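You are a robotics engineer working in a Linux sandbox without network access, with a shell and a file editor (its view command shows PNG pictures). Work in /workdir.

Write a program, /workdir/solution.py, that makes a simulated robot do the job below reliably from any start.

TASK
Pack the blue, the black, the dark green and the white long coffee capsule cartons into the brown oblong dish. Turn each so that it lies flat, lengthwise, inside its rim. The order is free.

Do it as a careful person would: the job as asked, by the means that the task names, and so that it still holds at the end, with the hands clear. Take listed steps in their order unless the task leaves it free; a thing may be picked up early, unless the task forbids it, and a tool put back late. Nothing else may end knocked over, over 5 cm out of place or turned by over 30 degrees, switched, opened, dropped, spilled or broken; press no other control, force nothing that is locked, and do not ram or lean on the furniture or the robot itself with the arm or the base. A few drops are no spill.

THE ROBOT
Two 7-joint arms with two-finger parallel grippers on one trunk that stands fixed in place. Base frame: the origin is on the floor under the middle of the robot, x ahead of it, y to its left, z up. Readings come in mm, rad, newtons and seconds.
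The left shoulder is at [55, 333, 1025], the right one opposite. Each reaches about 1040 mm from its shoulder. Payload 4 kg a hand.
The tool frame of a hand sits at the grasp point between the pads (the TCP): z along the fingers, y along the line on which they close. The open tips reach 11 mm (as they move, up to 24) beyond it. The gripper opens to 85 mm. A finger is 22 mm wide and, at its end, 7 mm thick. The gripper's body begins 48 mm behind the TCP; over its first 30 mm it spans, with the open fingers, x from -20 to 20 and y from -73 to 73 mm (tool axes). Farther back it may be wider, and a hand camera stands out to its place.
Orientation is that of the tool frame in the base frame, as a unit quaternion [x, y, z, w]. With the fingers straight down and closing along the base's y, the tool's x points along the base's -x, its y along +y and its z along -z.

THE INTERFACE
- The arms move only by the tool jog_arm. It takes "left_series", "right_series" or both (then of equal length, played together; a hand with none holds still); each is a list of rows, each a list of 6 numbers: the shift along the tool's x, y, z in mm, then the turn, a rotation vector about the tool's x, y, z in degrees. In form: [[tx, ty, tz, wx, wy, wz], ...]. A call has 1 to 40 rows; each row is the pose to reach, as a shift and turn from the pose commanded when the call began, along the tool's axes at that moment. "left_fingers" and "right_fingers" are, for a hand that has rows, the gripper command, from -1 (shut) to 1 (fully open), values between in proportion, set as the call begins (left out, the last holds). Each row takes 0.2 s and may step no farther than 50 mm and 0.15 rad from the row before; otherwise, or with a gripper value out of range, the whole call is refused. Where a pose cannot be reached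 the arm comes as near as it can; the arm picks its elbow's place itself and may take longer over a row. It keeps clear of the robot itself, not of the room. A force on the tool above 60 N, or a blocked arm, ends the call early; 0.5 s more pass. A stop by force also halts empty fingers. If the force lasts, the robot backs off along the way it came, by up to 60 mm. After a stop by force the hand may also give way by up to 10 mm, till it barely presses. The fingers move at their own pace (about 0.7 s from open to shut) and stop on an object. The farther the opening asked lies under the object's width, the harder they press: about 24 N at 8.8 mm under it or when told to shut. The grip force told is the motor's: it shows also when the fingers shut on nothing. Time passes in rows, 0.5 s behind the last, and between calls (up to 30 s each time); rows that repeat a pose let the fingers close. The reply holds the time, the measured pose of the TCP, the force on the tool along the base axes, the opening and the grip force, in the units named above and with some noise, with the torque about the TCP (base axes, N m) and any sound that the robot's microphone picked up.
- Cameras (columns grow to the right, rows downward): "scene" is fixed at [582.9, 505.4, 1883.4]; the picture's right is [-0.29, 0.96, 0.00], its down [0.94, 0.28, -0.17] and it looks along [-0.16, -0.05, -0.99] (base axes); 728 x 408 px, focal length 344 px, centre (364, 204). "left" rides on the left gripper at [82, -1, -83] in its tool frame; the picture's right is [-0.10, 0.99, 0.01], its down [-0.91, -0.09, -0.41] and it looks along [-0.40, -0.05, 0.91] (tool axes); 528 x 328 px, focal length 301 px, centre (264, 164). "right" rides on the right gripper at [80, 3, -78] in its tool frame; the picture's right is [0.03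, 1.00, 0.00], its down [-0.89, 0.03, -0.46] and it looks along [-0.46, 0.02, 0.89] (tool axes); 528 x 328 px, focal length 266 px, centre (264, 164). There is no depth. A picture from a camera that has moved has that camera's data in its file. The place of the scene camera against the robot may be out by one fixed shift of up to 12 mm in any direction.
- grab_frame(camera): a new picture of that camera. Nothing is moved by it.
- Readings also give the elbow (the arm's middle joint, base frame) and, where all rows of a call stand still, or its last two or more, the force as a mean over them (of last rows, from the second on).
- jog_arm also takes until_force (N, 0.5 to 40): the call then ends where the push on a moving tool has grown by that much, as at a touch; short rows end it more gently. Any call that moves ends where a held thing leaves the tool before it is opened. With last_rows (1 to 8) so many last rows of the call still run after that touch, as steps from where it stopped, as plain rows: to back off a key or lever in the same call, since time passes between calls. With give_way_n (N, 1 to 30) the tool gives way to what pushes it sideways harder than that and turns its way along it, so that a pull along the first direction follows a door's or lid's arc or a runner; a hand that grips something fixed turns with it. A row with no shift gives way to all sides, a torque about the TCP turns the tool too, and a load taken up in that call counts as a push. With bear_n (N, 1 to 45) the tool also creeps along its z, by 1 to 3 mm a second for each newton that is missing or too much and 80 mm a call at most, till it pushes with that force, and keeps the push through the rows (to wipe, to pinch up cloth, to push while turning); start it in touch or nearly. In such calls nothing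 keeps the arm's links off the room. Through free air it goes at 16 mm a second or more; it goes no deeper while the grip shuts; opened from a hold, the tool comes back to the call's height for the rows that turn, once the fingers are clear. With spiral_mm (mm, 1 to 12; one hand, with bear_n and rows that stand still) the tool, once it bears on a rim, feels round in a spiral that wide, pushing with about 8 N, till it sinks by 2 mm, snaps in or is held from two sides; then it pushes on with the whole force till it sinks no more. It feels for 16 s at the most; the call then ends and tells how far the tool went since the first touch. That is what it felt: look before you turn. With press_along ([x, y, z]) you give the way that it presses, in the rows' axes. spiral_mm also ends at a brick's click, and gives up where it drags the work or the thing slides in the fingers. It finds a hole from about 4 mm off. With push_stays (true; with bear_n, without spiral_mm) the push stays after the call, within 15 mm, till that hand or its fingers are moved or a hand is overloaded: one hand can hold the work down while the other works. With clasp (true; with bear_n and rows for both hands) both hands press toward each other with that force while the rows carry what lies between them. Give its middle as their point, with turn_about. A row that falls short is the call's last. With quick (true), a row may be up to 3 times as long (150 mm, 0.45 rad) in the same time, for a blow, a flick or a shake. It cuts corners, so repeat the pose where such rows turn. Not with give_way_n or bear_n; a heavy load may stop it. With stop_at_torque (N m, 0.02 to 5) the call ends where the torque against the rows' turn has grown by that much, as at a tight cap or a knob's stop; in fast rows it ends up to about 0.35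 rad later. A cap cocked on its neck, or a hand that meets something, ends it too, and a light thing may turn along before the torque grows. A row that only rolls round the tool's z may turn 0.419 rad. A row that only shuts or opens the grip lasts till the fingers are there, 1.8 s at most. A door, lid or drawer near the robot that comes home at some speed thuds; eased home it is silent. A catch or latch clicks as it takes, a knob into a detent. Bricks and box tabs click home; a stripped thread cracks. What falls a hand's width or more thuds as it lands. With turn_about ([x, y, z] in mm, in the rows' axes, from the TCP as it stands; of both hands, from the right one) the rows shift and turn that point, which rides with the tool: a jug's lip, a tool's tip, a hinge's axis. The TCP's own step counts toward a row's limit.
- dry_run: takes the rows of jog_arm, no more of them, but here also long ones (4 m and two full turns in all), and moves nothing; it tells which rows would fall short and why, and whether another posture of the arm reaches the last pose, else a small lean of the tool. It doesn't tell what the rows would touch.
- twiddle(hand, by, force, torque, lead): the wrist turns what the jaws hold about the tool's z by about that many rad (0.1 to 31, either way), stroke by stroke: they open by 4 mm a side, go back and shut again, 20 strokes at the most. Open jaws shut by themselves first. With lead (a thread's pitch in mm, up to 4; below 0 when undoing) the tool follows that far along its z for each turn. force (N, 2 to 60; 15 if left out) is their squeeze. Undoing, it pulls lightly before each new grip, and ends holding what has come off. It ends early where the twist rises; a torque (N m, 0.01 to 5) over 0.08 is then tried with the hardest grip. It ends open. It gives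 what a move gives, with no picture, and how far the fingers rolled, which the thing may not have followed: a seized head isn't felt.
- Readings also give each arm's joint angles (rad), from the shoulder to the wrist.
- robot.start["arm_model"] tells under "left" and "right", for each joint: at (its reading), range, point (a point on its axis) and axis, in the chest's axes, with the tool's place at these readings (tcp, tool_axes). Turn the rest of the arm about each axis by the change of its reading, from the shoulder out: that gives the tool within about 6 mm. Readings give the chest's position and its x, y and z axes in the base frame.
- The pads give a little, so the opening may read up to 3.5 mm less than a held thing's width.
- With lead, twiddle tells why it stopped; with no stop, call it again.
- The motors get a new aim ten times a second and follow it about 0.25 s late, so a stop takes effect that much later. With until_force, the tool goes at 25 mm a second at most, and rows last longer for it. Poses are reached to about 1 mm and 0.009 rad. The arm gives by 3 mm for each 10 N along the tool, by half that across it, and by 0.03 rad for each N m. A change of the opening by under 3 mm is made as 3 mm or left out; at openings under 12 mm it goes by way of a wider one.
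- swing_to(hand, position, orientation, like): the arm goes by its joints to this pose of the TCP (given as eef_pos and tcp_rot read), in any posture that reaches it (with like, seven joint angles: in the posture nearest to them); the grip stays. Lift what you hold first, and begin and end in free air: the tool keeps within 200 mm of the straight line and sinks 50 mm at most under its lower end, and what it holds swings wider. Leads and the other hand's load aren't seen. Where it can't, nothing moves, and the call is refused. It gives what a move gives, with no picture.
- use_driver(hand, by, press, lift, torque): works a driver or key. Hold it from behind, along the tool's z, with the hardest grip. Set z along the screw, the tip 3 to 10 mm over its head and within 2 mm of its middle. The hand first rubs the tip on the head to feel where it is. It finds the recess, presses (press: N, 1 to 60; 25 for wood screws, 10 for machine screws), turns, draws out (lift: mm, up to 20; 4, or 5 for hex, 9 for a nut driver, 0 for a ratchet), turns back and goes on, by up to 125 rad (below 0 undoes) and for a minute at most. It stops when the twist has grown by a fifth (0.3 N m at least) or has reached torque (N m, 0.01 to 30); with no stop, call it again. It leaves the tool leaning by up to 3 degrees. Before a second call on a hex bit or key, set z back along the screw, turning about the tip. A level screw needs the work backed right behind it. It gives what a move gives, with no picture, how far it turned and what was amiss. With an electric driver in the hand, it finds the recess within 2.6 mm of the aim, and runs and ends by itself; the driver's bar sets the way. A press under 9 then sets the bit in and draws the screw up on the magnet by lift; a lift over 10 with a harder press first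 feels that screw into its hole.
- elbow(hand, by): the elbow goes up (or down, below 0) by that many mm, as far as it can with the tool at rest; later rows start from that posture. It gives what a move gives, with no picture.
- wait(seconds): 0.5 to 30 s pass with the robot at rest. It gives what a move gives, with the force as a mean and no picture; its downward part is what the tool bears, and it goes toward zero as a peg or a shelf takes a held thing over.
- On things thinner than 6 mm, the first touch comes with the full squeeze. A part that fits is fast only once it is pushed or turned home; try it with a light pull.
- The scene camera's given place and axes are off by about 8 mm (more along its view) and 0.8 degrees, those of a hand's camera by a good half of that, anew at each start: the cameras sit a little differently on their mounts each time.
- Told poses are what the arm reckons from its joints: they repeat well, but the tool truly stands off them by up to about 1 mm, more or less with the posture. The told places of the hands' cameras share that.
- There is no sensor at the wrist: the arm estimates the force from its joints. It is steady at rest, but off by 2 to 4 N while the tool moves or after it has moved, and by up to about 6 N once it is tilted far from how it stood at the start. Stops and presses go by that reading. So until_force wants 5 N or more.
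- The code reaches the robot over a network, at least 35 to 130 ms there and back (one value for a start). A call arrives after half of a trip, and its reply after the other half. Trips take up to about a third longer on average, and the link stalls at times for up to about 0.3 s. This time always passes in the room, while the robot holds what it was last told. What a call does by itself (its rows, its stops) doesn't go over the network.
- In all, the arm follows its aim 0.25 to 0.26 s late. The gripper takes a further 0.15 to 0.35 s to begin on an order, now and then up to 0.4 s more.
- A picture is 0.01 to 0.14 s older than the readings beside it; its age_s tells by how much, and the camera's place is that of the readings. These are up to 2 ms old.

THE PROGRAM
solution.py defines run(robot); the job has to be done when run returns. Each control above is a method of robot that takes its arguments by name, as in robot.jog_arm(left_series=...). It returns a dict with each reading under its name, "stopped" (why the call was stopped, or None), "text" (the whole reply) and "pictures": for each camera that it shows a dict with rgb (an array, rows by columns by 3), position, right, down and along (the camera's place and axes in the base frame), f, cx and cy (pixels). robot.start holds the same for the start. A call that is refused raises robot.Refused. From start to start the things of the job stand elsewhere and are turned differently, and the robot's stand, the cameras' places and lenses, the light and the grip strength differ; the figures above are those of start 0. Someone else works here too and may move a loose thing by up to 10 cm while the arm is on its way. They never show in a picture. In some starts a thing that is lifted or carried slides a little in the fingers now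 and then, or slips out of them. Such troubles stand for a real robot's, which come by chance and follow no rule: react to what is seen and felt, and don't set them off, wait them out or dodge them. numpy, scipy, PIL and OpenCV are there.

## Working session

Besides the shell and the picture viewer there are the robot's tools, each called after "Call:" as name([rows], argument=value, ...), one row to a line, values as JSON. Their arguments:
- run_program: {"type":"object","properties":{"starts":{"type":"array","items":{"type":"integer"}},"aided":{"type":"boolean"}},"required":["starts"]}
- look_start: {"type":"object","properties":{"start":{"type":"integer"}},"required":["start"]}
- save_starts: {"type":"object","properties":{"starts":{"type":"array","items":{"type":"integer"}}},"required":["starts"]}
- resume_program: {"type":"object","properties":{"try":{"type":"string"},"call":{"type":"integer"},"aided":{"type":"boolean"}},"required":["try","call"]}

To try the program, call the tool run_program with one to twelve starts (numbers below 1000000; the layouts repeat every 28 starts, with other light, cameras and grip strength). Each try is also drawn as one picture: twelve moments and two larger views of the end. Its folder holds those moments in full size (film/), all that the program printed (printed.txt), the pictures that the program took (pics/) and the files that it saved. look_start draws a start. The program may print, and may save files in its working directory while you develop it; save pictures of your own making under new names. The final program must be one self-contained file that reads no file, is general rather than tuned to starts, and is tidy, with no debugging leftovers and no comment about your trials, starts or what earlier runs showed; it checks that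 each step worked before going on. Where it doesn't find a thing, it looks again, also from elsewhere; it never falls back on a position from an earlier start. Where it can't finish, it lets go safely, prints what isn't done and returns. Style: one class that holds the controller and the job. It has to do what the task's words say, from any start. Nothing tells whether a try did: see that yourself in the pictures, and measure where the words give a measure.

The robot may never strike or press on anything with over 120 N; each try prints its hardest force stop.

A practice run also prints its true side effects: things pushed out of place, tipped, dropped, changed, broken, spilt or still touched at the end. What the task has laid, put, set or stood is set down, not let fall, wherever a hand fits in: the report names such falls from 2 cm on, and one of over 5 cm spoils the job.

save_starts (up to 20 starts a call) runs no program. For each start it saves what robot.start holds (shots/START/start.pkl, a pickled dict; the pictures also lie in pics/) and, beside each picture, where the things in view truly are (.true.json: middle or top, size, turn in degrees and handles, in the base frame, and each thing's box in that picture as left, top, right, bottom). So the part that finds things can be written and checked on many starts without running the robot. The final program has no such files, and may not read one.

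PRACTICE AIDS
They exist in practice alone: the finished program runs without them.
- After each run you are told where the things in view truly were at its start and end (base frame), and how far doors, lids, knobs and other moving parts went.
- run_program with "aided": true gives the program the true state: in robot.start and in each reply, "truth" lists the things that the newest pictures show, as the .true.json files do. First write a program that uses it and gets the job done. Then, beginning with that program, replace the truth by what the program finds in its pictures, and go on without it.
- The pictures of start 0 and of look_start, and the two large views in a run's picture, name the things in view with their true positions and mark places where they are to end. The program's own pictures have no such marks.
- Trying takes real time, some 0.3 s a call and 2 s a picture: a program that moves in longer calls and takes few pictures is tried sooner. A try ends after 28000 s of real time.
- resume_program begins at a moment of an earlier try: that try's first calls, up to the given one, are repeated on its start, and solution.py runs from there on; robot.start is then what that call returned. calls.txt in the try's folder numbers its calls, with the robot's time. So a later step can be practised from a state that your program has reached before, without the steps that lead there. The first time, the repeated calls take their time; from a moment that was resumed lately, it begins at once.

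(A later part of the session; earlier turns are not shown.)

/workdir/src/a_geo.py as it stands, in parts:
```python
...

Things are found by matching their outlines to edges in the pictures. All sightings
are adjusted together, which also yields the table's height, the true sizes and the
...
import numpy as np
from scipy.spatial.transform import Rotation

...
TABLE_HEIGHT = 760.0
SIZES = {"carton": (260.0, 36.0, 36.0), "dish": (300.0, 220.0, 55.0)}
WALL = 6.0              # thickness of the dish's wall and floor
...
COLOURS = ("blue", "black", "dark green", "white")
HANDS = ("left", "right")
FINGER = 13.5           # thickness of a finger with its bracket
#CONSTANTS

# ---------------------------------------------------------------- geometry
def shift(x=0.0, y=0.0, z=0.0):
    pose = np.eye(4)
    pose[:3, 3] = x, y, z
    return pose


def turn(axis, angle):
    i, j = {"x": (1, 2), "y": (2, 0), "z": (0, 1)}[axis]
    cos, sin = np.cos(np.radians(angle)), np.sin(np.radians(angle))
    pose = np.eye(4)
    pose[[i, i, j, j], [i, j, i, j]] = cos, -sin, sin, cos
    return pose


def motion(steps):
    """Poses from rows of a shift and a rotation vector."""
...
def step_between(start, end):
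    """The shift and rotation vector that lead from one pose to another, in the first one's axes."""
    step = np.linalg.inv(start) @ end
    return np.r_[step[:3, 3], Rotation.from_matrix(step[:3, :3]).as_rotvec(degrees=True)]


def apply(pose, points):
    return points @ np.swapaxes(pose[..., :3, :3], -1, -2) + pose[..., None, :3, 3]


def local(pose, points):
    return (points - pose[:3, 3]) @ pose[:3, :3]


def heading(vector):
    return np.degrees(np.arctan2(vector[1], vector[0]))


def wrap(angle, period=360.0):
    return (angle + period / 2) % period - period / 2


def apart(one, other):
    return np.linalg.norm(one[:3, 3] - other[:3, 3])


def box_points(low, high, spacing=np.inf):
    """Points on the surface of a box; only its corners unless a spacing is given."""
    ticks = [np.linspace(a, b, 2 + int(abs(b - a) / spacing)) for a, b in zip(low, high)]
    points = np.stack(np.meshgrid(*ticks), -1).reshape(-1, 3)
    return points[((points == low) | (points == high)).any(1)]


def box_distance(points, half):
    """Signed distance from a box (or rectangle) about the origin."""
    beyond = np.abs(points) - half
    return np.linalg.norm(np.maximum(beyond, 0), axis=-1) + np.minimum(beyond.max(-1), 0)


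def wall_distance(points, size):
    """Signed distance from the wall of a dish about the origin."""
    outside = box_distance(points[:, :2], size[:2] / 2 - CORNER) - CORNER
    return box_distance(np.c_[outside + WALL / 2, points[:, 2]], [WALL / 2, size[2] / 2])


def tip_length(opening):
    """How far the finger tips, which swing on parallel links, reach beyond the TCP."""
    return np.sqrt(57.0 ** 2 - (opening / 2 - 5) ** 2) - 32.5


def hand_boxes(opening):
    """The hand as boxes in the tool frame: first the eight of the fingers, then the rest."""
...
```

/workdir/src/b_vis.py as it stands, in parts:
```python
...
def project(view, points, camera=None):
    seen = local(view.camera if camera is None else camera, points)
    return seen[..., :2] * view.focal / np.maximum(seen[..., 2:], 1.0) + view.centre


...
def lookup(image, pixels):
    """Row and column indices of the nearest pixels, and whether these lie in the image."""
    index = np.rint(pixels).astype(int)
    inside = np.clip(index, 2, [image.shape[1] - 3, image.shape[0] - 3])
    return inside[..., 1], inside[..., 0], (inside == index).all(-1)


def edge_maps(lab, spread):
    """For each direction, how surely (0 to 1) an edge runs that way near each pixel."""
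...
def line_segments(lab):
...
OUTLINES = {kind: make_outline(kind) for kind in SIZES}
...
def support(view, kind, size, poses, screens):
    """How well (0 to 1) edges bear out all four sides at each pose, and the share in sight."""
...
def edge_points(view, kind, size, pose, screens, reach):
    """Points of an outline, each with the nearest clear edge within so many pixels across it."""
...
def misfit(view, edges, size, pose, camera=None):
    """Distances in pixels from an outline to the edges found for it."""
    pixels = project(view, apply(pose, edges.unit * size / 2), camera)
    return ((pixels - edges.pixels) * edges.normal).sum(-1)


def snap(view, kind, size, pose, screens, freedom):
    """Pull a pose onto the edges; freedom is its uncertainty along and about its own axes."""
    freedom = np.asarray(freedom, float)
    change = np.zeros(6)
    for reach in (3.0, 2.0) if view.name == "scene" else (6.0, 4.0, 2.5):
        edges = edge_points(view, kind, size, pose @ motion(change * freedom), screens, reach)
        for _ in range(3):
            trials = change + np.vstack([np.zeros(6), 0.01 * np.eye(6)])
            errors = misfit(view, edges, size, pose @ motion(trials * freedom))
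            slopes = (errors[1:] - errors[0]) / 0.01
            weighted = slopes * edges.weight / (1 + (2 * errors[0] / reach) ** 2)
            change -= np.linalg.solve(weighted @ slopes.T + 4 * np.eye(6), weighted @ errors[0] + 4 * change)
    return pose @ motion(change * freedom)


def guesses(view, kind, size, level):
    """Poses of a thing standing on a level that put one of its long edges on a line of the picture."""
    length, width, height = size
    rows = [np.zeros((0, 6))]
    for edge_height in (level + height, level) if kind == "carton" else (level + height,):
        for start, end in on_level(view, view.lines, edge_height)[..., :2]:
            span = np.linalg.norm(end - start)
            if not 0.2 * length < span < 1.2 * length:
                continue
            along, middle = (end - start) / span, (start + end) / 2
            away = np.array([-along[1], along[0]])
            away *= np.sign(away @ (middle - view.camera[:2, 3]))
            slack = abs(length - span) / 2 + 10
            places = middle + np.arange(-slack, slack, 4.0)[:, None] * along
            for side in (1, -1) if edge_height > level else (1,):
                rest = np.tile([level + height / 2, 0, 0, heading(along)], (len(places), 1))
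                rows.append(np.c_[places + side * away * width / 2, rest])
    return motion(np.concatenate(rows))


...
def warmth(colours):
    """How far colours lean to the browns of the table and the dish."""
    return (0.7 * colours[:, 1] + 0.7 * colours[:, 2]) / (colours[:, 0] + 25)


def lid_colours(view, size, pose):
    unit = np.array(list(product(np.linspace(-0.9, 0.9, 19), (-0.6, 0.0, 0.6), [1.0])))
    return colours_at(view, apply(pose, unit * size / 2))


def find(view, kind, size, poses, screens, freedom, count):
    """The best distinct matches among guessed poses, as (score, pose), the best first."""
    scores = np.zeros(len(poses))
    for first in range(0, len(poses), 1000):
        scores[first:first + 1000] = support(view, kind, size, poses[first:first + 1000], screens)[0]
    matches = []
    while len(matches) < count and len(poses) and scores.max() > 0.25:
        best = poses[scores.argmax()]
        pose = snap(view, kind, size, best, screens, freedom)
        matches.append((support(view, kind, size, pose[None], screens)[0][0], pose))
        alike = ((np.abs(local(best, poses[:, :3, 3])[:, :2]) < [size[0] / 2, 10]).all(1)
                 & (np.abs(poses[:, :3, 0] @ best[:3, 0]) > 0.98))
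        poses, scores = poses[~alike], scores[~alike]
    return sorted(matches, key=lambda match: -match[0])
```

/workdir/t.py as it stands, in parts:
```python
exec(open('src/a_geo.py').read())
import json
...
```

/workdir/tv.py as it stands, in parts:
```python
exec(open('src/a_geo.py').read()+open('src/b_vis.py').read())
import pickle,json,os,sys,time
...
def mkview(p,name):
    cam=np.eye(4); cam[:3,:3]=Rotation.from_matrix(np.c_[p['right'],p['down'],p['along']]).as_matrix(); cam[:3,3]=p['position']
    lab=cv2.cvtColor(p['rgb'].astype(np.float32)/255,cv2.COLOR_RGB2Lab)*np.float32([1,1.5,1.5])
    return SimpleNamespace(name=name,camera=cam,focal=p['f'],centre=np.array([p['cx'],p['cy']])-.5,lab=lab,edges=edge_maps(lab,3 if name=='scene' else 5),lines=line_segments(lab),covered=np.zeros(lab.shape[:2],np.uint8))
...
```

```bash
cd /workdir; python3 - <<'E'
s=open('src/a_geo.py').read()
s=s.replace('#CONSTANTS\n','''OPEN = 85.0             # full opening of a gripper
SQUEEZE = 7.5           # the opening asked lies this far under a carton's width: a light grip
GAP = 24.0              # room left beside a carton for a finger that lets go
PUSH_GAP = 40.0         # room that shut fingers need to get beside a carton
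CRUISE = 205.0          # height over the table that clears glasses, candlesticks and jugs
OVER_CHAIRS = 1100.0    # height of the TCP that clears the chairs' backs
DOWN = np.diag([1.0, -1.0, -1.0, 1.0])

''').replace("from scipy.spatial","from scipy.optimize import least_squares\nfrom scipy.spatial")
s+='''
def hand_points(opening):
    return np.vstack([box_points(low, high, 5.0 if k < 8 else 9.0)
                      for k, (low, high) in enumerate(hand_boxes(opening))])


def hand_corners(opening):
    return np.vstack([box_points(low, high) for low, high in hand_boxes(opening)])


def tool_pose(position, lean, yaw):
    """A tool that points down, turned to a yaw and then leaned by a level rotation vector."""
    return motion([*position, *lean, 0.0]) @ turn("z", yaw) @ DOWN


def lean_and_yaw(pose):
    axis = np.cross([0, 0, -1.0], pose[:3, 2])[:2]
    angle = np.degrees(np.arccos(np.clip(-pose[2, 2], -1, 1)))
    lean = axis * angle / (np.linalg.norm(axis) + 1e-9)
    return lean, heading((motion([0, 0, 0, *-lean, 0]) @ pose)[:3, 0])

'''
open('src/a_geo.py','w').write(s)
s=open('src/b_vis.py').read()
a=s.index('def snap('); b=s.index('def guesses(')
s=s[:a]+'''def snap(view, kind, size, pose, screens, freedom):
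    """Pull a pose and a size onto the edges.

    Freedom is the uncertainty along and about the thing's axes, then of its length and width."""
    def varied(change):
        change = change * freedom
        return size + change[..., None, 6:] @ np.eye(3)[:2], pose @ motion(change[..., :6])

    change = np.zeros(8)
    for reach in (3.0, 2.0) if view.name == "scene" else (6.0, 4.0, 2.5):
        edges = edge_points(view, kind, varied(change)[0][0], varied(change)[1], screens, reach)
        for _ in range(3):
            errors = misfit(view, edges, *varied(change + np.vstack([np.zeros(8), 0.01 * np.eye(8)])))
            slopes = (errors[1:] - errors[0]) / 0.01
            weighted = slopes * edges.weight / (1 + (2 * errors[0] / reach) ** 2)
            change -= np.linalg.solve(weighted @ slopes.T + 4 * np.eye(8),
                                      weighted @ errors[0] + 4 * change)
    return varied(change)[0][0], varied(change)[1]


'''+s[b:]
a=s.index('def find(')
s=s[:a]+'''def match(view, kind, size, pose, screens, freedom):
    """The thing that a picture shows near a guessed pose, with a score from 0 to 1."""
    size, pose = snap(view, kind, size, pose, screens, np.asarray(freedom, float))
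    score, in_sight = (a[0] for a in support(view, kind, size, pose[None], screens))
    colours = lid_colours(view, size, pose)
    if kind == "carton" and (not len(colours) or np.median(warmth(colours)) > 0.3):
        score *= 0.7
    return SimpleNamespace(kind=kind, size=size, pose=pose, score=score, in_sight=in_sight,
                           colours=colours, exact=view.name != "scene")


def find(view, kind, size, poses, screens, freedom, count):
    """The best distinct matches among many guessed poses, the best first."""
    scores = np.zeros(len(poses))
    for first in range(0, len(poses), 1000):
        scores[first:first + 1000] = support(view, kind, size, poses[first:first + 1000], screens)[0]
    matches = []
    while len(matches) < count and len(poses) and scores.max() > 0.25:
        best = poses[scores.argmax()]
        matches.append(match(view, kind, size, best, screens, freedom))
        alike = ((np.abs(local(best, poses[:, :3, 3])[:, :2]) < [size[0] / 2, 10]).all(1)
                 & (np.abs(poses[:, :3, 0] @ best[:3, 0]) > 0.98))
        poses, scores = poses[~alike], scores[~alike]
    return sorted(matches, key=lambda thing: -thing.score)

'''
open('src/b_vis.py','w').write(s)
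E
cat > src/c_ctl.py <<'E'

# ---------------------------------------------------------------- the robot and its job

class Packer:
    """Controls the arms and cameras and does the packing."""

    def __init__(self, robot):
        self.robot = robot
        self.state = robot.start
        self.arms = {hand: self.measure_arm(hand) for hand in HANDS}
        self.hand = None                # the hand that is at work over the table
        self.table = TABLE_HEIGHT
        self.sizes = {kind: np.array(size) for kind, size in SIZES.items()}
        self.mounts = {}                # corrections of the hand cameras' told poses
        self.scene_error = np.zeros(3)
        self.dish = None
        self.cartons = []               # all that are known, but for the one in the hand
        self.held = None                # its pose is told in the tool frame
        self.free_spots = []            # poses on the table from which cartons were taken

    # ------------------------------------------------------------ arms

    def measure_arm(self, hand):
        model = self.state["arm_model"][hand]
        joints = np.array(model["point"])
        shoulder = np.r_[joints[0, :2], joints[1, 2]]
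        upper, fore, tool = np.linalg.norm(np.diff([shoulder, joints[3], joints[5], model["tcp"]], axis=0), axis=1)
        shoulder = shoulder @ np.array(self.state["chest axes"]) + self.state["chest position"]
        return SimpleNamespace(shoulder=shoulder, upper=upper, fore=fore, tool=tool)

    def tool(self, hand=None):
        hand = hand or self.hand
        pose = shift(*self.state[f"{hand}_eef_pos"])
        pose[:3, :3] = Rotation.from_quat(self.state[f"{hand}_tcp_rot"]).as_matrix()
        return pose

    def opening(self, hand=None):
        return float(np.clip(self.state[f"{hand or self.hand}_width"], 0, OPEN))

    def wrist(self, hand, pose):
        """Where the wrist is for a pose of the tool, seen from the shoulder."""
        arm = self.arms[hand]
        return pose[:3, 3] - arm.tool * pose[:3, 2] - arm.shoulder

    def reaches(self, hand, pose, spare=0.0):
        """Whether the arm reaches a pose within its joints' ranges, its elbow up and over the chairs."""
        arm, wrist = self.arms[hand], self.wrist(hand, pose)
        span = np.linalg.norm(wrist)
        if not 256 + spare < span < arm.upper + arm.fore - 8 - spare:
            return False
        slope = np.degrees(np.arcsin(wrist[2] / span))
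        rise, fall = (np.degrees(np.arccos((a * a + span * span - b * b) / (2 * a * span)))
                      for a, b in ((arm.upper, arm.fore), (arm.fore, arm.upper)))
        forearm = turn("z", heading(wrist)) @ turn("y", 90 - slope + fall)
        bend = forearm[:3, :3].T @ pose[:3, :3]
        return bool(slope + rise > 10 + spare / 3 and -0.4 < bend[2, 2] < 0.99
                    and abs(heading(bend[:, 2])) < 80 and abs(heading(bend[2])) < 165 - spare)

    def within_reach(self, pose):
        """The pose, shifted toward or away from the shoulder if the arm needs that."""
        wrist = self.wrist(self.hand, pose)[:2]
        radius = np.linalg.norm(wrist)
        for distance in np.arange(0, abs(radius - 450), 4.0):
            moved = shift(*(wrist / radius * distance * np.sign(450 - radius))) @ pose
            if self.reaches(self.hand, moved):
                return moved
        return pose

    def between(self, start, goal, speed):
        """Poses 0.2 s apart along a gentle move that turns the wrist the way its range allows."""
        (lean, yaw), (goal_lean, goal_yaw) = lean_and_yaw(start), lean_and_yaw(goal)
        bearing, goal_bearing = (heading(self.wrist(self.hand, pose)) for pose in (start, goal))
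        swing = wrap(goal_yaw - goal_bearing) - wrap(yaw - bearing) + wrap(goal_bearing - bearing)
        angle = abs(swing) + np.linalg.norm(goal_lean - lean)
        count = 1 + int(1.35 * max(apart(start, goal) / (0.2 * speed), angle / 8.4))
        time = np.arange(1, count + 1) / count
        return [tool_pose(start[:3, 3] + (goal - start)[:3, 3] * part,
                          lean + (goal_lean - lean) * part, yaw + swing * part)
                for part in 0.3 * time + 0.7 * time ** 2 * (3 - 2 * time)]

    def jog(self, rows, opening=None, **options):
        options[f"{self.hand}_series"] = np.asarray(rows, float).tolist()
        if opening is not None:
            options[f"{self.hand}_fingers"] = float(2 * opening / OPEN - 1)
        self.state = self.robot.jog_arm(**options)

    def move(self, *goals, speed=220.0, opening=None, **options):
        """Lead the tool through these poses; tell whether it arrived."""
        poses = [self.tool()]
        for goal in goals:
            poses += self.between(poses[-1], goal, speed)
        for first in range(1, len(poses), 39):
            rows = poses[first - (first > 1):first + 39]
            self.jog([step_between(self.tool(), pose) for pose in rows], opening, **options)
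            error = step_between(self.tool(), rows[-1])
            if self.state["stopped"] or np.linalg.norm(error[:3]) > 5 or np.linalg.norm(error[3:]) > 2:
                return False
        return True

    def set_fingers(self, opening):
        self.jog([[0] * 6], opening)

    def raised(self, pose, height):
        """The pose, raised until the hand and its load are at least that far over the table."""
        points = hand_corners(40.0)
        if self.held:
            points = np.vstack([points, apply(self.held.pose, box_points(-self.held.size / 2, self.held.size / 2))])
        return shift(z=max(0.0, self.table + height - apply(pose, points)[:, 2].min())) @ pose

    def travel(self, goal, height=CRUISE, opening=None):
        """Go up to a height over the table, across and down to the goal."""
        start = self.tool()
        first, last = (self.within_reach(self.raised(pose, height)) for pose in (start, goal))
        route = [first] if apart(start, first) > 8 else []
        across = self.between(first, last, 200.0)
        nearest = min(across, key=lambda pose: np.linalg.norm(self.wrist(self.hand, pose)[:2]))
        wrist = self.wrist(self.hand, nearest)[:2]
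        if np.linalg.norm(wrist) < 270 and min(apart(nearest, first), apart(nearest, last)) > 60:
            route.append(shift(*(wrist * (330 / np.linalg.norm(wrist) - 1))) @ nearest)
        route += [last, goal] if apart(last, goal) > 8 else [goal]
        if not self.move(*route, opening=opening):
            raise RuntimeError(f"the {self.hand} hand did not arrive")

    def fly(self, goal):
        """Move between the table and the trunk, over the chairs' backs."""
        start, end = (self.within_reach(shift(z=max(0.0, OVER_CHAIRS - pose[2, 3])) @ pose)
                      for pose in (self.tool(), goal))
        self.move(start, end, opening=OPEN)

    def park(self):
        """Draw the working hand back to its own side, high up."""
        shoulder = self.arms[self.hand].shoulder
        bearing = 25 * np.sign(shoulder[1])
        twist = wrap(lean_and_yaw(self.tool())[1] - heading(self.wrist(self.hand, self.tool())))
        self.fly(shift(*shoulder[:2], OVER_CHAIRS + 30) @ turn("z", bearing) @ shift(340)
                 @ turn("z", np.clip(twist, -140, 140)) @ DOWN)
        self.hand = None

    def use(self, hand, goal):
        """Bring a hand in toward a pose over the table, after the other has left."""
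        if self.hand != hand:
            if self.hand:
                self.park()
            self.hand = hand
            self.fly(goal)

    def nearer_hand(self, pose):
        return min(HANDS, key=lambda hand: np.linalg.norm(self.arms[hand].shoulder - pose[:3, 3]))

    def clearance(self, points, ignore=None):
        """The least distance from these points to the table, the dish and the cartons."""
        distances = [points[:, 2] - self.table, wall_distance(local(self.dish.pose, points), self.dish.size)]
        distances += [box_distance(local(carton.pose, points), carton.size / 2)
                      for carton in self.cartons if carton is not ignore]
        return np.min(distances)

    # ------------------------------------------------------------ cameras

    def camera(self, name, picture):
        """A picture's camera: its lens, its told pose and its corrected pose."""
        told = shift(*picture["position"])
        told[:3, :3] = Rotation.from_matrix(np.c_[picture["right"], picture["down"], picture["along"]]).as_matrix()
        camera = shift(*self.scene_error) @ told if name == "scene" else told @ self.mounts.get(name, np.eye(4))
        return SimpleNamespace(name=name, told=told, camera=camera, focal=picture["f"],
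                               centre=np.array([picture["cx"], picture["cy"]]) - 0.5,
                               covered=np.zeros(np.shape(picture["rgb"])[:2], np.uint8))

    @staticmethod
    def cover(view, points):
        """Mark what a convex body hides in a view."""
        if local(view.camera, points)[:, 2].min() > 10:
            hull = cv2.convexHull(np.rint(project(view, points)).astype(np.int32))
            cv2.fillConvexPoly(view.covered, hull, 1)
            cv2.polylines(view.covered, [hull], True, 1, 3 if view.name == "scene" else 9)

    def picture(self, name):
        """Take a picture and prepare it for matching, with the robot's own parts masked."""
        picture = self.robot.grab_frame(camera=name)["pictures"][name]
        view = self.camera(name, picture)
        view.lab = cv2.cvtColor(np.asarray(picture["rgb"], np.float32) / 255, cv2.COLOR_RGB2Lab)
        view.lab[..., 1:] *= 1.5
        view.edges = edge_maps(view.lab, 3 if name == "scene" else 5)
        view.lines = line_segments(view.lab)
        for hand in HANDS if name == "scene" else (name,):
            arm, tool = self.arms[hand], self.tool(hand)
            for low, high in hand_boxes(self.opening(hand))[:None if name == "scene" else 8]:
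                self.cover(view, apply(tool, box_points(low, high)))
            if name == "scene":
                ball = box_points((-1, -1, -1), (1, 1, 1), 0.9)
                ball *= 56 / np.linalg.norm(ball, axis=1, keepdims=True)
                chain = [arm.shoulder - [0, 0, 240], arm.shoulder, np.array(self.state[f"{hand}_elbow"]),
                         arm.shoulder + self.wrist(hand, tool), tool[:3, 3] - 150 * tool[:3, 2]]
                for one, other in zip(chain, chain[1:]):
                    self.cover(view, np.vstack([one + ball, other + ball]))
        return view

    def viewpoints(self, hand, thing):
        """Tool poses from which a hand's camera sees a thing well, each with a cost."""
        view = self.camera(hand, self.robot.start["pictures"][hand])
        start = self.robot.start
        tool = shift(*start[f"{hand}_eef_pos"])
        tool[:3, :3] = Rotation.from_quat(start[f"{hand}_tcp_rot"]).as_matrix()
        view.camera = np.linalg.inv(tool) @ view.camera
        for low, high in hand_boxes(OPEN)[:8]:
            self.cover(view, box_points(low, high))
        ray = view.camera[:3, 2] - 0.1 * view.camera[:3, 1]
        ray /= np.linalg.norm(ray)
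        border = apply(thing.pose, OUTLINES[thing.kind].unit * (thing.size / 2 + [20, 15, 0]))
        bearing = heading(thing.pose[:3, 3] - self.arms[hand].shoulder)
        found = []
        for out, aside, twist, distance in product((0, 13, 26, 39, 52), (0, -18, 18),
                                                   range(-150, 151, 30), (290, 350, 410, 480)):
            pose = turn("z", bearing) @ turn("y", -out) @ turn("x", aside) @ turn("z", twist) @ DOWN
            pose[:3, 3] = thing.pose[:3, 3] - pose[:3, :3] @ (view.camera[:3, 3] + distance * ray)
            if (pose[2, 3] < self.table + CRUISE + 25 or not self.reaches(hand, pose, 10)
                    or np.linalg.norm(self.wrist(hand, pose)[:2]) < 250
                    or np.linalg.norm((pose - thing.pose)[:2, 3]) > 200):
                continue
            row, column, inside = lookup(view.covered, project(view, local(pose, border)))
            hidden = 1 - np.mean(inside & (view.covered[row, column] == 0))
            slant = np.degrees(np.arccos(np.clip(-pose[2, :3] @ ray, -1, 1)))
            found.append((12 * hidden + distance / 120 + (slant / 28) ** 2 + (out + abs(aside)) / 80, pose))
        return found

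    def twist_between(self, hand, one, other):
        """How far the wrist has to turn between two poses."""
        first, second = (wrap(lean_and_yaw(pose)[1] - heading(self.wrist(hand, pose))) for pose in (one, other))
        return abs(first - second)

    def go_to_view(self, hand, thing, next_pose=None):
        like = self.tool(hand) if next_pose is None else next_pose
        options = self.viewpoints(hand, thing)
        if not options:
            raise RuntimeError(f"the {thing.kind} is too far away to be looked at")
        pose = min(options, key=lambda option: option[0] + self.twist_between(hand, option[1], like) / 60)[1]
        self.use(hand, pose)
        self.travel(pose, opening=OPEN)

    def spread_views(self, hand, thing, count):
        """Viewpoints on a thing that differ widely in how the hand is turned and leaned."""
        options = self.viewpoints(hand, thing)
        if not options:
            raise RuntimeError(f"the {thing.kind} is too far away to be looked at")
        costs = np.array([cost for cost, _ in options])
        poses = np.array([pose for _, pose in options])
        twists = np.array([self.twist_between(hand, pose, self.tool(hand)) for pose in poses])
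        features = np.c_[poses[:, :3, 0], 2.5 * poses[:, :3, 2]]
        chosen = [np.argmin(costs + twists / 100)]
        while len(chosen) < count:
            novelty = np.linalg.norm(features[:, None] - features[chosen], axis=2).min(1)
            chosen.append(np.argmin(costs - 4 * novelty))
        return [poses[k] for k in sorted(chosen, key=lambda k: twists[k])]

E
cat > src/d_job.py <<'E'
    # ------------------------------------------------------------ planning

    def corners_in_dish(self, carton):
        return local(self.dish.pose, apply(carton.pose, box_points(-carton.size / 2, carton.size / 2)))

    def is_packed(self, carton):
        """Whether a carton lies flat on the dish's floor, lengthwise and inside the rim."""
        corners, half = self.corners_in_dish(carton), self.dish.size / 2
        return bool((np.abs(corners[:, :2]) < half[:2]).all()
                    and corners[:, 2].max() < WALL - half[2] + carton.size[2] + 5
                    and abs(carton.pose[:3, 0] @ self.dish.pose[:3, 1]) < 0.12)

    def free_lanes(self, ignore=None):
        """The strips of the dish's floor between the cartons, as (from, to) across the dish."""
        half = self.dish.size / 2 - WALL
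        taken = sorted((corners[:, 1].min(), corners[:, 1].max())
                       for corners in (self.corners_in_dish(c) for c in self.cartons if c is not ignore)
                       if (np.abs(corners.mean(0)[:2]) < half[:2] + 20).all())
        lanes, edge = [], -half[1]
        for low, high in taken + [(half[1], half[1])]:
            lanes.append((edge, max(edge, low)))
            edge = max(edge, high)
        return lanes

    def slots(self, hand, carton):
        """Poses in the dish, the best first, where a carton leaves room for the fingers."""
        lanes = self.free_lanes(carton)
        low, high = max(lanes, key=lambda lane: lane[1] - lane[0])
        shoulder = local(self.dish.pose, self.arms[hand].shoulder)
        side = -np.sign(low + high if len(lanes) > 1 else shoulder[1]) or 1.0
        spare = high - low - carton.size[1]
        if len(lanes) >= len(COLOURS):
            gaps = [spare / 2, spare - GAP + 2] if spare > 2 * GAP else [spare / 2] if spare > 2 * FINGER + 8 else []
        elif spare >= GAP + PUSH_GAP:
            gaps = np.linspace(GAP, spare - PUSH_GAP, 1 + int((spare - GAP - PUSH_GAP) / 12))
        else:
            gaps = []
        height = WALL + (carton.size[2] - self.dish.size[2]) / 2
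        return [self.dish.pose @ shift(0, (low + high) / 2 + side * (spare / 2 - gap), height) for gap in gaps]

    def plan_place(self, hand, carton, grip, targets, opening, spare=0.0):
        """The cheapest (cost, tool pose) that lays a carton, held by this grip, on one of the targets."""
        points = hand_points(opening + 8)
        options = [(rank / 4 + abs(roll) / 3, target @ turn("z", end) @ turn("x", roll), roll)
                   for (rank, target), end, roll in product(enumerate(targets), (0, 180), (0, -4, 4, -8, 8, -12, 12, -16, 16))]
        found = []
        for cost, target, roll in sorted(options, key=lambda option: option[0]):
            if found and cost > found[0][0] + 0.01:
                break
            pose = shift(z=carton.size[1] / 2 * np.sin(np.radians(abs(roll)))) @ target @ grip
            if (self.reaches(hand, pose, spare) and self.reaches(hand, shift(z=HOVER) @ pose, spare)
                    and self.clearance(apply(pose, points), carton) > spare / 2):
                found.append((cost, pose))
        return found

    def grips(self, hand, carton):
        """Ways to hold a carton, as (cost, tool pose in the carton's frame, opening), the best first."""
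        shoulder = local(carton.pose, self.arms[hand].shoulder)
        length, width, height = carton.size
        found = []
        for end, offset, pitch, roll, flip in product((1, -1), (0, 0.1, 0.2, 0.3, 0.4), (0, 10, 18, 26, 34, 42, 50),
                                                      range(0, 37, 4), (0, 180)):
            cos, sin = np.cos(np.radians([pitch, roll])), np.sin(np.radians([pitch, roll]))
            opening = width * (cos[1] + sin[1] * 0.7) + (18 if roll < 10 else 12)
            depth = tip_length(width) * cos[0] + 11 * sin[0]
            lowest = depth + ((opening / 2 + 7) * sin[1] + 4 - height / 2) / cos[1]
            over_rim = height / 2 + max(2.0, 17 - 19 * cos[0] + 12 * sin[0])
            for rise in {max(lowest, height / 2 + 2 - pitch / 10), max(lowest, over_rim if pitch < 40 else height / 2 + 2 - pitch / 10)}:
                grip = (turn("x", -np.sign(shoulder[1]) * roll) @ shift(end * offset * length, 0, rise)
                        @ turn("y", end * pitch) @ turn("z", flip) @ DOWN)
                cost = 3 * offset + 12 * offset ** 2 + pitch / 30 + (pitch / 30) ** 2 + roll / 6 + (roll / 12) ** 2 + rise / 100
                found.append((cost, grip, opening))
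        return sorted(found, key=lambda option: option[0])

    @staticmethod
    def backed_off(carton, grip, distance):
        """The pose from which the fingers slide down beside a carton to a grip."""
        way = np.cross(grip[:3, 1], [1.0, 0, 0])
        return carton.pose @ shift(*(way * np.sign(way[2]) * distance)) @ grip

    def plan_pick(self, hand, carton, targets, spare):
        """The cheapest grip by which a hand both takes a carton and lays it on one of the targets."""
        best = None
        for cost, grip, opening in self.grips(hand, carton):
            if best and cost > best.cost:
                break
            pose = carton.pose @ grip
            if not (self.reaches(hand, pose, spare) and self.reaches(hand, self.backed_off(carton, grip, APPROACH), spare)):
                continue
            opening = next((width for width in (opening, opening - 4, opening - 8)
                            if self.clearance(apply(pose, hand_points(width)), carton) > 2), None)
            body = apply(grip, np.vstack([box_points(low, high, 15.0) for low, high in hand_boxes(40.0)[8:]]))
            if opening is None or box_distance(body, carton.size / 2).min() < 8:
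                continue
            for extra, place in self.plan_place(hand, carton, grip, targets, carton.size[1], spare):
                total = cost + extra + self.twist_between(hand, pose, place) / 400
                if not best or total < best.cost:
                    best = SimpleNamespace(cost=total, hand=hand, carton=carton, grip=grip, opening=opening, pose=pose)
        return best

    def spots(self, carton):
        """Poses on the table where a carton can be laid down to be gripped anew."""
        room = box_points(-carton.size / 2 - [8, GAP, -15], carton.size / 2 + [8, GAP, 0], 8.0)
        return [spot for spot in self.free_spots if self.clearance(apply(spot, room), carton) > 0]

    def plan(self, carton, hands, spare):
        """How to get a carton into the dish or, failing that, to a spot nearer by."""
        plans = []
        for hand in hands:
            penalty = 0 if hand == self.hand else 5
            plan = self.plan_pick(hand, carton, self.slots(hand, carton), spare)
            if not plan:
                plan = self.plan_pick(hand, carton, [s for s in self.spots(carton) if apart(s, carton.pose) > 40], spare)
                penalty += 20
            if plan:
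                plan.cost += penalty
                plans.append(plan)
        return min(plans, key=lambda plan: plan.cost, default=None)

    # ------------------------------------------------------------ handling

    def holds(self):
        """Whether something of a carton's width is squeezed between the fingers."""
        width = self.sizes["carton"][1]
        return width - 5 < self.opening() < 1.35 * width and self.state[f"{self.hand}_grasp_force"] > 4

    def pick(self, plan):
        carton = plan.carton
        self.travel(self.backed_off(carton, plan.grip, APPROACH), opening=plan.opening)
        self.confirm(carton)
        above = self.backed_off(carton, plan.grip, APPROACH)
        pose = carton.pose @ plan.grip
        self.move(self.backed_off(carton, plan.grip, 32), speed=100.0)
        self.move(pose, until_force=8)
        if apart(self.tool(), pose) > 5:
            self.move(above, speed=100.0)
            raise RuntimeError("the fingers met something on their way down")
        self.set_fingers(carton.size[1] - SQUEEZE)
        if not self.holds():
            self.set_fingers(plan.opening)
            self.move(above, speed=100.0)
            raise RuntimeError("the fingers missed the carton")
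        self.cartons = [other for other in self.cartons if other is not carton]
        if carton.pose[2, 3] < self.table + carton.size[2] / 2 + 3 and plan.cost < 20:
            self.free_spots.append(carton.pose)
        roll = heading(plan.grip[1:3, 1] * np.sign(plan.grip[1, 1]))
        carton.pose = np.linalg.inv(self.tool()) @ carton.pose @ turn("x", roll)
        self.held = carton
        self.move(above, speed=100.0)

    def place(self):
        self.check_load()
        for final in (False, True):
            grip = np.linalg.inv(self.held.pose)
            options = (self.plan_place(self.hand, self.held, grip, self.slots(self.hand, self.held), self.opening())
                       or self.plan_place(self.hand, self.held, grip, self.spots(self.held), self.opening()))
            if not options:
                raise RuntimeError("no place for the carton is in reach")
            pose = min(options, key=lambda option: self.twist_between(self.hand, option[1], self.tool()))[1]
            if not final:
                self.travel(shift(z=HOVER) @ pose, height=CARRY)
                self.check_load()
        self.move(shift(z=HOVER - 12) @ pose, speed=60.0)
        self.move(shift(z=-5) @ pose, until_force=6)
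        self.note("set down", (self.tool() - pose)[:3, 3])
        self.set_fingers(self.opening() + 8)
        self.held.pose = self.tool() @ self.held.pose
        self.cartons.append(self.held)
        self.held = None
        self.move(shift(z=HOVER - 15) @ pose, speed=100.0)

    def plan_push(self, start, end):
        """Poses of shut fingers at two places across the dish, low enough to push a carton."""
        options = []
        for pitch, roll, flip in product(range(-40, 41, 8), range(-24, 25, 4), (0, 180)):
            lean = turn("x", roll) @ turn("y", pitch) @ turn("z", flip) @ DOWN @ shift(z=-12)
            height = WALL - self.dish.size[2] / 2 + 24 + abs(pitch) / 8
            poses = [self.dish.pose @ shift(0, across, height) @ lean for across in (start, end)]
            if all(self.reaches(self.hand, shift(z=up) @ pose) for pose in poses for up in (0, 50)):
                options.append((abs(pitch) + 2 * abs(roll) + self.twist_between(self.hand, poses[0], self.tool()) / 30, poses))
        points = hand_points(0.0)
        for _, poses in sorted(options, key=lambda option: option[0]):
            if self.clearance(apply(poses[0], points)) > 1.5:
                return poses
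        return None

    def make_room(self):
        """Slide the cartons in the dish together against a long wall, with shut fingers."""
        lanes = self.free_lanes()
        widest = int(np.argmax([high - low for low, high in lanes]))
        low, high = lanes[widest]
        inner, width = self.dish.size[1] / 2 - WALL, self.sizes["carton"][1]
        slack = {-1: low + inner - widest * width, 1: inner - high - (len(lanes) - 1 - widest) * width}
        side = max(slack, key=slack.get)
        face = high if side > 0 else low
        start = face - side * min(FINGER + 6, (high - low) / 2)
        for stroke in np.arange(slack[side] - 3, 4, -8.0):
            poses = self.plan_push(start, face + side * (stroke - FINGER + 1))
            if poses:
                break
        else:
            raise RuntimeError("no room can be made in the dish")
        self.travel(shift(z=50) @ poses[0], opening=0.0)
        self.confirm(self.dish)
        self.move(poses[0], until_force=7)
        if apart(self.tool(), poses[0]) < 6:
            self.move(poses[1], until_force=9)
        back = shift(*(-side * 4 * self.dish.pose[:3, 1])) @ self.tool()
        self.move(back, shift(z=50) @ back, speed=100.0)

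E
sed -i 's/^CRUISE = /APPROACH = 55.0         # the fingers come down beside a carton from this far\nHOVER = 68.0            # a carton this far over its place clears the rim\nCARRY = 155.0\nCRUISE = /' src/a_geo.py
cat > src/x_aided.py <<'E'
    def note(self,*a): print('%6.1f'%self.state['time'],*[np.round(x,1) if isinstance(x,np.ndarray) else x for x in a])
    def truth(self):
        tr=self.robot.last_truth
        self.cartons=[]
        for x in tr:
            if 'top' in x:
                self.table=x['top'][2]-6
                self.dish=SimpleNamespace(kind='dish',size=self.sizes['dish'],pose=shift(*x['top'])@shift(z=21.5)@turn('z',x['yaw']+90))
            elif 'coffee' in x['name']:
                if self.held and np.linalg.norm((self.tool()@self.held.pose)[:3,3]-x['centre'])<40: continue
                self.cartons.append(SimpleNamespace(kind='carton',size=self.sizes['carton'],pose=shift(*x['centre'])@turn('z',x['yaw']+90)))
    def confirm(self,thing):
        self.robot.grab_frame(camera=self.hand)
        if thing.kind=='carton' and min(np.linalg.norm(thing.pose[:3,3]-x['centre']) for x in self.robot.last_truth if 'coffee' in x['name'])>4: raise RuntimeError('moved')
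    def check_load(self):
        self.robot.grab_frame(camera=self.hand)
        x=min((x for x in self.robot.last_truth if 'coffee' in x['name']),key=lambda x:np.linalg.norm((self.tool()@self.held.pose)[:3,3]-x['centre']))
        self.note('load',local(self.tool()@self.held.pose,np.array(x['centre'])),x['tilt'],self.opening(),self.state[self.hand+'_grasp_force'])
        if not self.holds():
            self.held=None; self.robot.grab_frame(camera='scene'); raise RuntimeError('lost')
        self.truth()
    def run(self):
        self.truth(); main=self.nearer_hand(self.dish.pose)
        self.hand=[h for h in HANDS if h!=main][0]; self.park()
        for p in self.spread_views(main,self.dish,4):
            self.use(main,p); self.travel(p); self.robot.grab_frame(camera=main)
        fails=0
        for step in range(12):
            try:
                self.robot.grab_frame(camera='scene'); self.truth()
                loose=[c for c in self.cartons if not self.is_packed(c)]
                if not loose: break
                if not self.slots(self.hand,loose[0]):
                    self.note('push',np.array(self.free_lanes()).ravel())
                    if self.hand!=main: self.go_to_view(main,self.dish)
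                    self.make_room()
                else:
                    plans=[p for p in (self.plan(c,HANDS,4) for c in loose) if p]
                    if not plans: self.note('NO PLAN'); break
                    p=min(plans,key=lambda p:p.cost)
                    self.note('pick',p.hand,p.carton.pose[:3,3],round(p.cost,1),p.grip[:3,3],lean_and_yaw(p.grip)[0],round(p.opening))
                    self.go_to_view(p.hand,p.carton,p.pose); self.robot.grab_frame(camera=self.hand)
                    self.pick(p); self.place()
            except RuntimeError as e:
                self.note('FAIL',e,self.state['stopped'],[l for l in self.state['text'].split('\n') if 'reach' in l or 'sound' in l]); fails+=1
                if self.held or fails>3: break
            try:
                self.go_to_view(self.hand,self.dish); self.robot.grab_frame(camera=self.hand)
            except RuntimeError as e: self.note('FAIL2',e,self.state['stopped'],[l for l in self.state['text'].split('\n') if 'reach' in l])
        self.note('packed',sum(self.is_packed(c) for c in self.cartons))
E
cat > src/y_log.py <<'E'

import pickle
class Logged:
    def __init__(s,robot):
        s.robot=robot; s.start=robot.start; s.Refused=robot.Refused; s.last_truth=robot.start.get('truth'); s.log=[('start',{},robot.start)]
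    def __getattr__(s,name):
        def call(**kw):
            r=getattr(s.robot,name)(**kw); s.log.append((name,kw,r))
            if 'truth' in r: s.last_truth=r['truth']
            return r
        return call
def run(robot):
    L=Logged(robot)
    try: Packer(L).run()
    finally:
        if not hasattr(robot,'mock_flag'): pickle.dump(L.log,open('log.pkl','wb'))
E
sed -i "s/if not hasattr(robot,'mock_flag')/if type(robot).__name__!='Mock'/" src/y_log.py
cat src/a_geo.py src/b_vis.py src/c_ctl.py src/d_job.py src/x_aided.py src/y_log.py > solution.py
cat > mock.py <<'E'
import sys,json,pickle,time,copy
from solution import *
class Mock:
    class Refused(Exception): pass
    def __init__(s,k):
        s.start=pickle.load(open(f'shots/{k}/start.pkl','rb')); s.t=json.load(open(f'shots/{k}/pics/000_scene.true.json'))['things']
        s.start['truth']=s.t; s.s=dict(s.start); s.held=None
    def grab_frame(s,camera): return {'truth':s.t}
    def jog_arm(s,**kw):
        h='left' if 'left_series' in kw else 'right'; rows=np.array(kw[h+'_series']); r=dict(s.s)
        T=shift(*r[h+'_eef_pos']); T[:3,:3]=Rotation.from_quat(r[h+'_tcp_rot']).as_matrix()
        P=[T]+[T@motion(x) for x in rows]; assert len(rows)<=40
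        for a,b in zip(P,P[1:]):
            d=step_between(a,b); assert np.linalg.norm(d[:3])<50 and np.linalg.norm(d[3:])<8.59,d
        E=P[-1]; r['time']+=.6+(max(.2*len(rows),apart(T,E)/25) if 'until_force' in kw else .2*len(rows))
        cs=[x for x in s.t if 'coffee' in x['name']]; cp=lambda x:shift(*x['centre'])@turn('z',x['yaw']+90)
        if s.held and 'until_force' in kw: E=shift(z=5)@E
        if h+'_fingers' in kw:
            w=(kw[h+'_fingers']+1)*42.5; r[h+'_width']=w; r[h+'_grasp_force']=0; s.held=None
            if 10<w<34:
                x=min(cs,key=lambda x:box_distance(local(cp(x),T[:3,3]),[130,18,18])); s.held=(x,np.linalg.inv(T)@cp(x)); r[h+'_width']=35; r[h+'_grasp_force']=14
        if s.held:
            C=E@s.held[1]; s.held[0]['centre']=list(C[:3,3]); s.held[0]['yaw']=heading(C[:3,0])-90
        if kw.get('until_force')==9:
            d=(E-T)[:3,3]; d/=np.linalg.norm(d); p0=(T@shift(z=12))[:3,3]; front=(E@shift(z=12))[:3,3]@d+12.5
            D=[x for x in s.t if 'top' in x][0]
            for x in sorted(cs,key=lambda x:np.array(x['centre'])@d):
                c=np.array(x['centre'])
                if np.linalg.norm(c[:2]-D['top'][:2])<100 and c@d>p0@d:
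                    c=c+d*max(0,front+18-c@d); x['centre']=list(c); front=c@d+18
        r[h+'_eef_pos']=list(E[:3,3]); r[h+'_tcp_rot']=list(Rotation.from_matrix(E[:3,:3]).as_quat()); s.s=r; return r
for k in (map(int,sys.argv[1:]) if sys.argv[1:] else range(28)):
    print('=====',k); t=time.time(); run(Mock(k)); print('cpu',round(time.time()-t))
E
python3 mock.py 0 5 17 20
```

```text
===== 0
  20.4 pick left [139. 627. 776.] 0.3 [ 0.  0. 20.] [0. 0.] 54
  31.1 load [0. 0. 0.] 0 35.0 14
  36.1 load [0. 0. 0.] 0 35.0 14
  40.1 set down [0. 0. 0.]
  45.3 pick left [725. 200. 776.] 0.3 [ 0.  0. 20.] [0. 0.] 54
  57.8 load [0. 0. 0.] 0 35.0 14
  62.2 load [0. 0. 0.] 0 35.0 14
  66.2 set down [0. 0. 0.]
  71.2 push [-104.  -16.   20.   44.   80.  104.]
  83.7 pick left [378. 892. 776.] 0.3 [ 0.  0. 20.] [0. 0.] 54
  94.0 load [0. 0. 0.] 0 35.0 14
  98.6 load [0. 0. 0.] 0 35.0 14
 102.6 set down [-0. -0.  0.]
 107.6 pick left [766. 475. 776.] 21.0 [ 0.   1.4 20. ] [-4.  0.] 56
 118.5 load [0. 0. 0.] 0 35.0 14
 122.7 load [0. 0. 0.] 0 35.0 14
 126.8 set down [-0. -0.  0.]
 131.8 packed 4
cpu 17
===== 5
  17.8 pick left [791. 431. 786.] 2.2 [ 0.   0.  23.2] [ 0. 26.] 54
  33.7 load [0. 0. 0.] 0 35.0 14
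  38.7 load [0. 0. 0.] 0 35.0 14
  42.7 set down [0. 0. 0.]
  47.5 pick left [ 792. -273.  786.] 5.5 [78.   1.2 16.6] [-3.5 34. ] 56
  59.6 load [0. 0. 0.] 0 35.0 14
  65.2 load [0. 0. 0.] 0 35.0 14
  69.2 set down [-0.  0.  0.]
  74.2 push [-104.  -68.  -32.   -8.   28.  104.]
  86.8 pick left [894. 415. 786.] 10.4 [-78.    9.4  21.1] [-24.   0.] 55
  99.1 load [0. 0. 0.] 0 35.0 14
 104.7 load [0. 0. 0.] 0 35.0 14
 108.7 set down [0. 0. 0.]
 114.1 push [-104. -101.  -65.  -65.  -29.   28.   64.  104.]
 125.9 pick right [ 988. -210.  786.] 17.5 [104.    7.9  21.7] [-18.6  26.5] 54
 150.0 load [-0.  0.  0.] 0 35.0 14
 154.4 load [-0. -0.  0.] 0 35.0 14
 158.4 set down [0. 0. 0.]
 165.0 packed 4
cpu 7
===== 17
  20.4 pick left [408. 716. 783.] 3.0 [ 0.  -1.4 20. ] [4. 0.] 56
  33.1 load [0. 0. 0.] 0 35.0 14
  36.5 load [0. 0. 0.] 0 35.0 14
  40.5 set down [-0.  0.  0.]
  48.1 pick left [797. 337. 783.] 6.3 [ 0.  -4.2 19.6] [12.  0.] 52
  60.8 load [-0. -0. -0.] 0 35.0 14
  65.8 load [-0. -0. -0.] 0 35.0 14
  69.8 set down [0. 0. 0.]
  75.2 push [-104.  -52.  -16.    8.   44.  104.]
  75.2 FAIL no room can be made in the dish None []
  76.0 push [-104.  -52.  -16.    8.   44.  104.]
  76.0 FAIL no room can be made in the dish None []
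  76.8 push [-104.  -52.  -16.    8.   44.  104.]
  76.8 FAIL no room can be made in the dish None []
  77.6 push [-104.  -52.  -16.    8.   44.  104.]
  77.6 FAIL no room can be made in the dish None []
  77.6 packed 2
cpu 11
===== 20
  22.6 pick left [792. 392. 774.] 1.2 [ 0.   0.  18.2] [ 0. 18.] 54
  35.7 load [0. 0. 0.] 0 35.0 14
  40.1 load [0. 0. 0.] 0 35.0 14
  44.1 set down [0. 0. 0.]
  48.9 pick left [437. 945. 774.] 1.2 [ 0.   0.  18.2] [ 0. 18.] 54
  58.6 load [-0.  0. -0.] 0 35.0 14
  62.4 load [-0. -0. -0.] 0 35.0 14
  66.4 set down [-0. -0. -0.]
  71.2 push [-104.  -80.  -44.  -20.   16.  104.]
  82.9 pick left [ 214. 1002.  774.] 1.3 [26.  0. 19.] [ 0. 10.] 54
  96.6 load [-0. -0.  0.] 0 35.0 14
 103.4 load [ 0. -0.  0.] 0 35.0 14
 107.4 set down [-0.  0.  0.]
 112.0 pick left [961. 656. 774.] 36.9 [-78.   16.3  26.1] [-29.7 -27.3] 56
 122.7 load [ 0.  0. -0.] 0 35.0 14
 127.1 load [ 0. -0. -0.] 0 35.0 14
 131.2 set down [ 0.  0. -0.]
 135.6 packed 4
cpu 4
```

```bash
cd /workdir; python3 - <<'E'
s=open('src/d_job.py').read()
a=s.index('    def plan_push('); b=s.index('    def make_room(')
s=s[:a]+'''    def pusher(self, across, yaw, clear_of_cartons):
        """The most upright pose of shut fingers at a place across the dish, low enough to push."""
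        points = hand_points(0.0)
        for pitch, roll in sorted(product(range(-42, 43, 6), range(-30, 31, 5)), key=lambda lean: np.hypot(*lean)):
            height = WALL - self.dish.size[2] / 2 + 24 + abs(pitch) / 8
            pose = (self.dish.pose @ shift(0, across, height) @ turn("x", roll) @ turn("y", pitch)
                    @ turn("z", yaw) @ DOWN @ shift(z=-12))
            if self.reaches(self.hand, pose) and self.reaches(self.hand, shift(z=50) @ pose):
                placed = apply(pose, points)
                if (self.clearance(placed) if clear_of_cartons
                        else wall_distance(local(self.dish.pose, placed), self.dish.size).min()) > 1.5:
                    return pose
        return None

    def plan_push(self, start, end):
        """Poses of the tool at both ends of a push across the dish."""
        options = [(self.pusher(start, yaw, True), self.pusher(end, yaw, False)) for yaw in (0, 90, 180, 270)]
        return min((poses for poses in options if poses[0] is not None and poses[1] is not None), default=None,
                   key=lambda poses: self.twist_between(self.hand, poses[0], self.tool()) + 2000 * poses[0][2, 2])

'''+s[b:]
s=s.replace("spare > 2 * FINGER + 8","spare > 2 * GAP - 6")
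open('src/d_job.py','w').write(s)
E
cat src/a_geo.py src/b_vis.py src/c_ctl.py src/d_job.py src/x_aided.py src/y_log.py > solution.py
python3 mock.py > mock.out; grep -E "====|FAIL|NO PLAN|packed|Error" mock.out | tr '\n' ' '; echo; awk '/====/{k=$2} /pick/{n=split($0,a,"]"); split(a[2],b," "); if (b[1]>5) print k,$0}' mock.out
```

```text
===== 0  143.4 packed 4 ===== 1  154.0 packed 4 ===== 2  145.6 packed 4 ===== 3  145.6 packed 4 ===== 4  154.6 packed 4 ===== 5  164.9 packed 4 ===== 6  145.0 packed 4 ===== 7  152.4 packed 4 ===== 8  148.4 packed 4 ===== 9  155.2 packed 4 ===== 10  152.2 packed 4 ===== 11  153.4 packed 4 ===== 12  146.6 packed 4 ===== 13  137.2 packed 4 ===== 14  150.0 packed 4 ===== 15  150.4 packed 4 ===== 16  155.0 packed 4 ===== 17  313.1 packed 2 ===== 18  148.8 packed 4 ===== 19  154.1 packed 4 ===== 20  146.6 packed 4 ===== 21  148.4 packed 4 ===== 22  159.0 packed 4 ===== 23  154.6 packed 4 ===== 24  155.6 packed 4 ===== 25  149.4 packed 4 ===== 26  144.0 packed 4 ===== 27  149.4 packed 4 
5   47.5 pick left [ 792. -273.  786.] 5.5 [78.   1.2 16.6] [-3.5 34. ] 56
5   86.7 pick left [894. 415. 786.] 10.4 [-78.    9.4  21.1] [-24.   0.] 55
5  125.8 pick right [ 988. -210.  786.] 17.5 [104.    7.9  21.7] [-18.6  26.5] 54
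11  128.7 pick left [ 465. 1007.  771.] 5.1 [ 0.   5.5 19.2] [-16.   0.] 54
15  127.9 pick left [1021.  501.  785.] 18.4 [104.  -10.4  23.3] [22.3 26.7] 55
17   48.1 pick left [797. 337. 783.] 6.3 [ 0.  -4.2 19.6] [12.  0.] 52
17   90.2 pick left [ 479. 1071.  783.] 9.4 [-26.   -5.7  19.8] [ 15.5 -18.2] 54
17  127.5 pick left [931. 457. 783.] 13.6 [  0.  -12.8  24. ] [ 27.7 -10.4] 56
17  156.4 pick left [408. 716. 783.] 14.0 [ 26.  -12.8  24. ] [27.7 10.4] 56
17  182.5 pick left [408. 716. 783.] 14.0 [ 26.  -12.8  24. ] [27.7 10.4] 56
17  208.6 pick left [408. 716. 783.] 14.0 [ 26.  -12.8  24. ] [27.7 10.4] 56
17  234.8 pick left [408. 716. 783.] 14.0 [ 26.  -12.8  24. ] [27.7 10.4] 56
17  260.9 pick left [408. 716. 783.] 14.0 [ 26.  -12.8  24. ] [27.7 10.4] 56
17  287.0 pick left [408. 716. 783.] 14.0 [ 26.  -12.8  24. ] [27.7 10.4] 56
20  123.1 pick left [961. 656. 774.] 22.3 [-104.    16.2   25.9] [-30.9 -18.9] 56
22  132.5 pick left [851. 478. 784.] 5.1 [ 0.  -5.5 19.2] [16.  0.] 54
24  128.9 pick right [903. -67. 787.] 15.8 [  0. -15.  24.] [32.  0.] 56
27  126.1 pick left [879. 692. 777.] 6.0 [78.  -1.6 23.1] [ 3.7 26. ] 56
```

```bash
cd /workdir; python3 - <<'E'
s=open('src/d_job.py').read()
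s=s.replace('''self.plan_place(hand, carton, grip, targets, carton.size[1], spare)''','''self.plan_place(hand, carton, self.squared(grip), targets, carton.size[1], spare)''')
s=s.replace('''    @staticmethod
    def backed_off(''','''    @staticmethod
    def squared(grip):
        """A grip after the pads have rolled the carton square to themselves."""
        return turn("x", -wrap(heading(grip[1:3, 1]), 180)) @ grip

    @staticmethod
    def backed_off(''')
s=s.replace('''        roll = heading(plan.grip[1:3, 1] * np.sign(plan.grip[1, 1]))
        carton.pose = np.linalg.inv(self.tool()) @ carton.pose @ turn("x", roll)
''','''        carton.pose = np.linalg.inv(self.squared(np.linalg.inv(carton.pose) @ self.tool()))
''')
s=s.replace("roll / 6 + (roll / 12) ** 2","roll / 6 + (roll / 11) ** 3").replace("penalty += 20","penalty += 10")
s=s.replace(" and plan.cost < 20:"," and plan.cost < 10:")
open('src/d_job.py','w').write(s)
E
cat src/a_geo.py src/b_vis.py src/c_ctl.py src/d_job.py src/x_aided.py src/y_log.py > solution.py
python3 mock.py 2 5 8 11 14 15 17 20 21 22 24 26 27 > mock.out; grep -E "====|FAIL|NO PLAN|packed|Error" mock.out | tr '\n' ' '; echo; awk '/====/{k=$2} /pick/{n=split($0,a,"]"); split(a[2],b," "); if (b[1]>5) print k,$0}' mock.out
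```

```text
===== 2  148.6 packed 4 ===== 5  164.0 packed 4 ===== 8  151.0 packed 4 ===== 11  153.4 packed 4 ===== 14  149.6 packed 4 ===== 15  159.0 packed 4 ===== 17  156.0 NO PLAN  156.0 packed 1 ===== 20  146.4 packed 4 ===== 21  148.4 packed 4 ===== 22  157.0 packed 4 ===== 24  157.8 packed 4 ===== 26  144.0 packed 4 ===== 27  149.4 packed 4 
5   47.5 pick left [ 792. -273.  786.] 5.4 [78.   1.2 16.6] [-3.5 34. ] 56
5   86.7 pick left [894. 415. 786.] 16.2 [-26.   10.3  23.1] [-23.2 -18.5] 55
5  124.1 pick right [ 988. -210.  786.] 20.2 [104.    7.8  21.4] [-17.6  34.6] 54
11  128.7 pick left [ 465. 1007.  771.] 5.9 [ 0.   5.5 19.2] [-16.   0.] 54
15  127.9 pick left [1021.  501.  785.] 15.6 [104.   -7.2  25. ] [14.1 34.4] 54
17   48.1 pick left [797. 337. 783.] 10.8 [ 0.  0. 19.] [  0. -10.] 54
17   88.4 pick left [ 479. 1071.  783.] 10.2 [-78.   -2.8  19.8] [  7.9 -10. ] 57
17  127.1 pick left [931. 457. 783.] 20.4 [-78.   -5.6  19.6] [ 14.1 -34.4] 54
20  123.1 pick left [961. 656. 774.] 34.0 [-78.   16.3  26.1] [-29.7 -27.3] 56
22  132.5 pick left [851. 478. 784.] 6.0 [ 0.  -5.5 19.2] [16.  0.] 54
24  128.9 pick left [903. -67. 787.] 16.6 [-104.    -7.2   25. ] [ 14.1 -34.4] 54
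```

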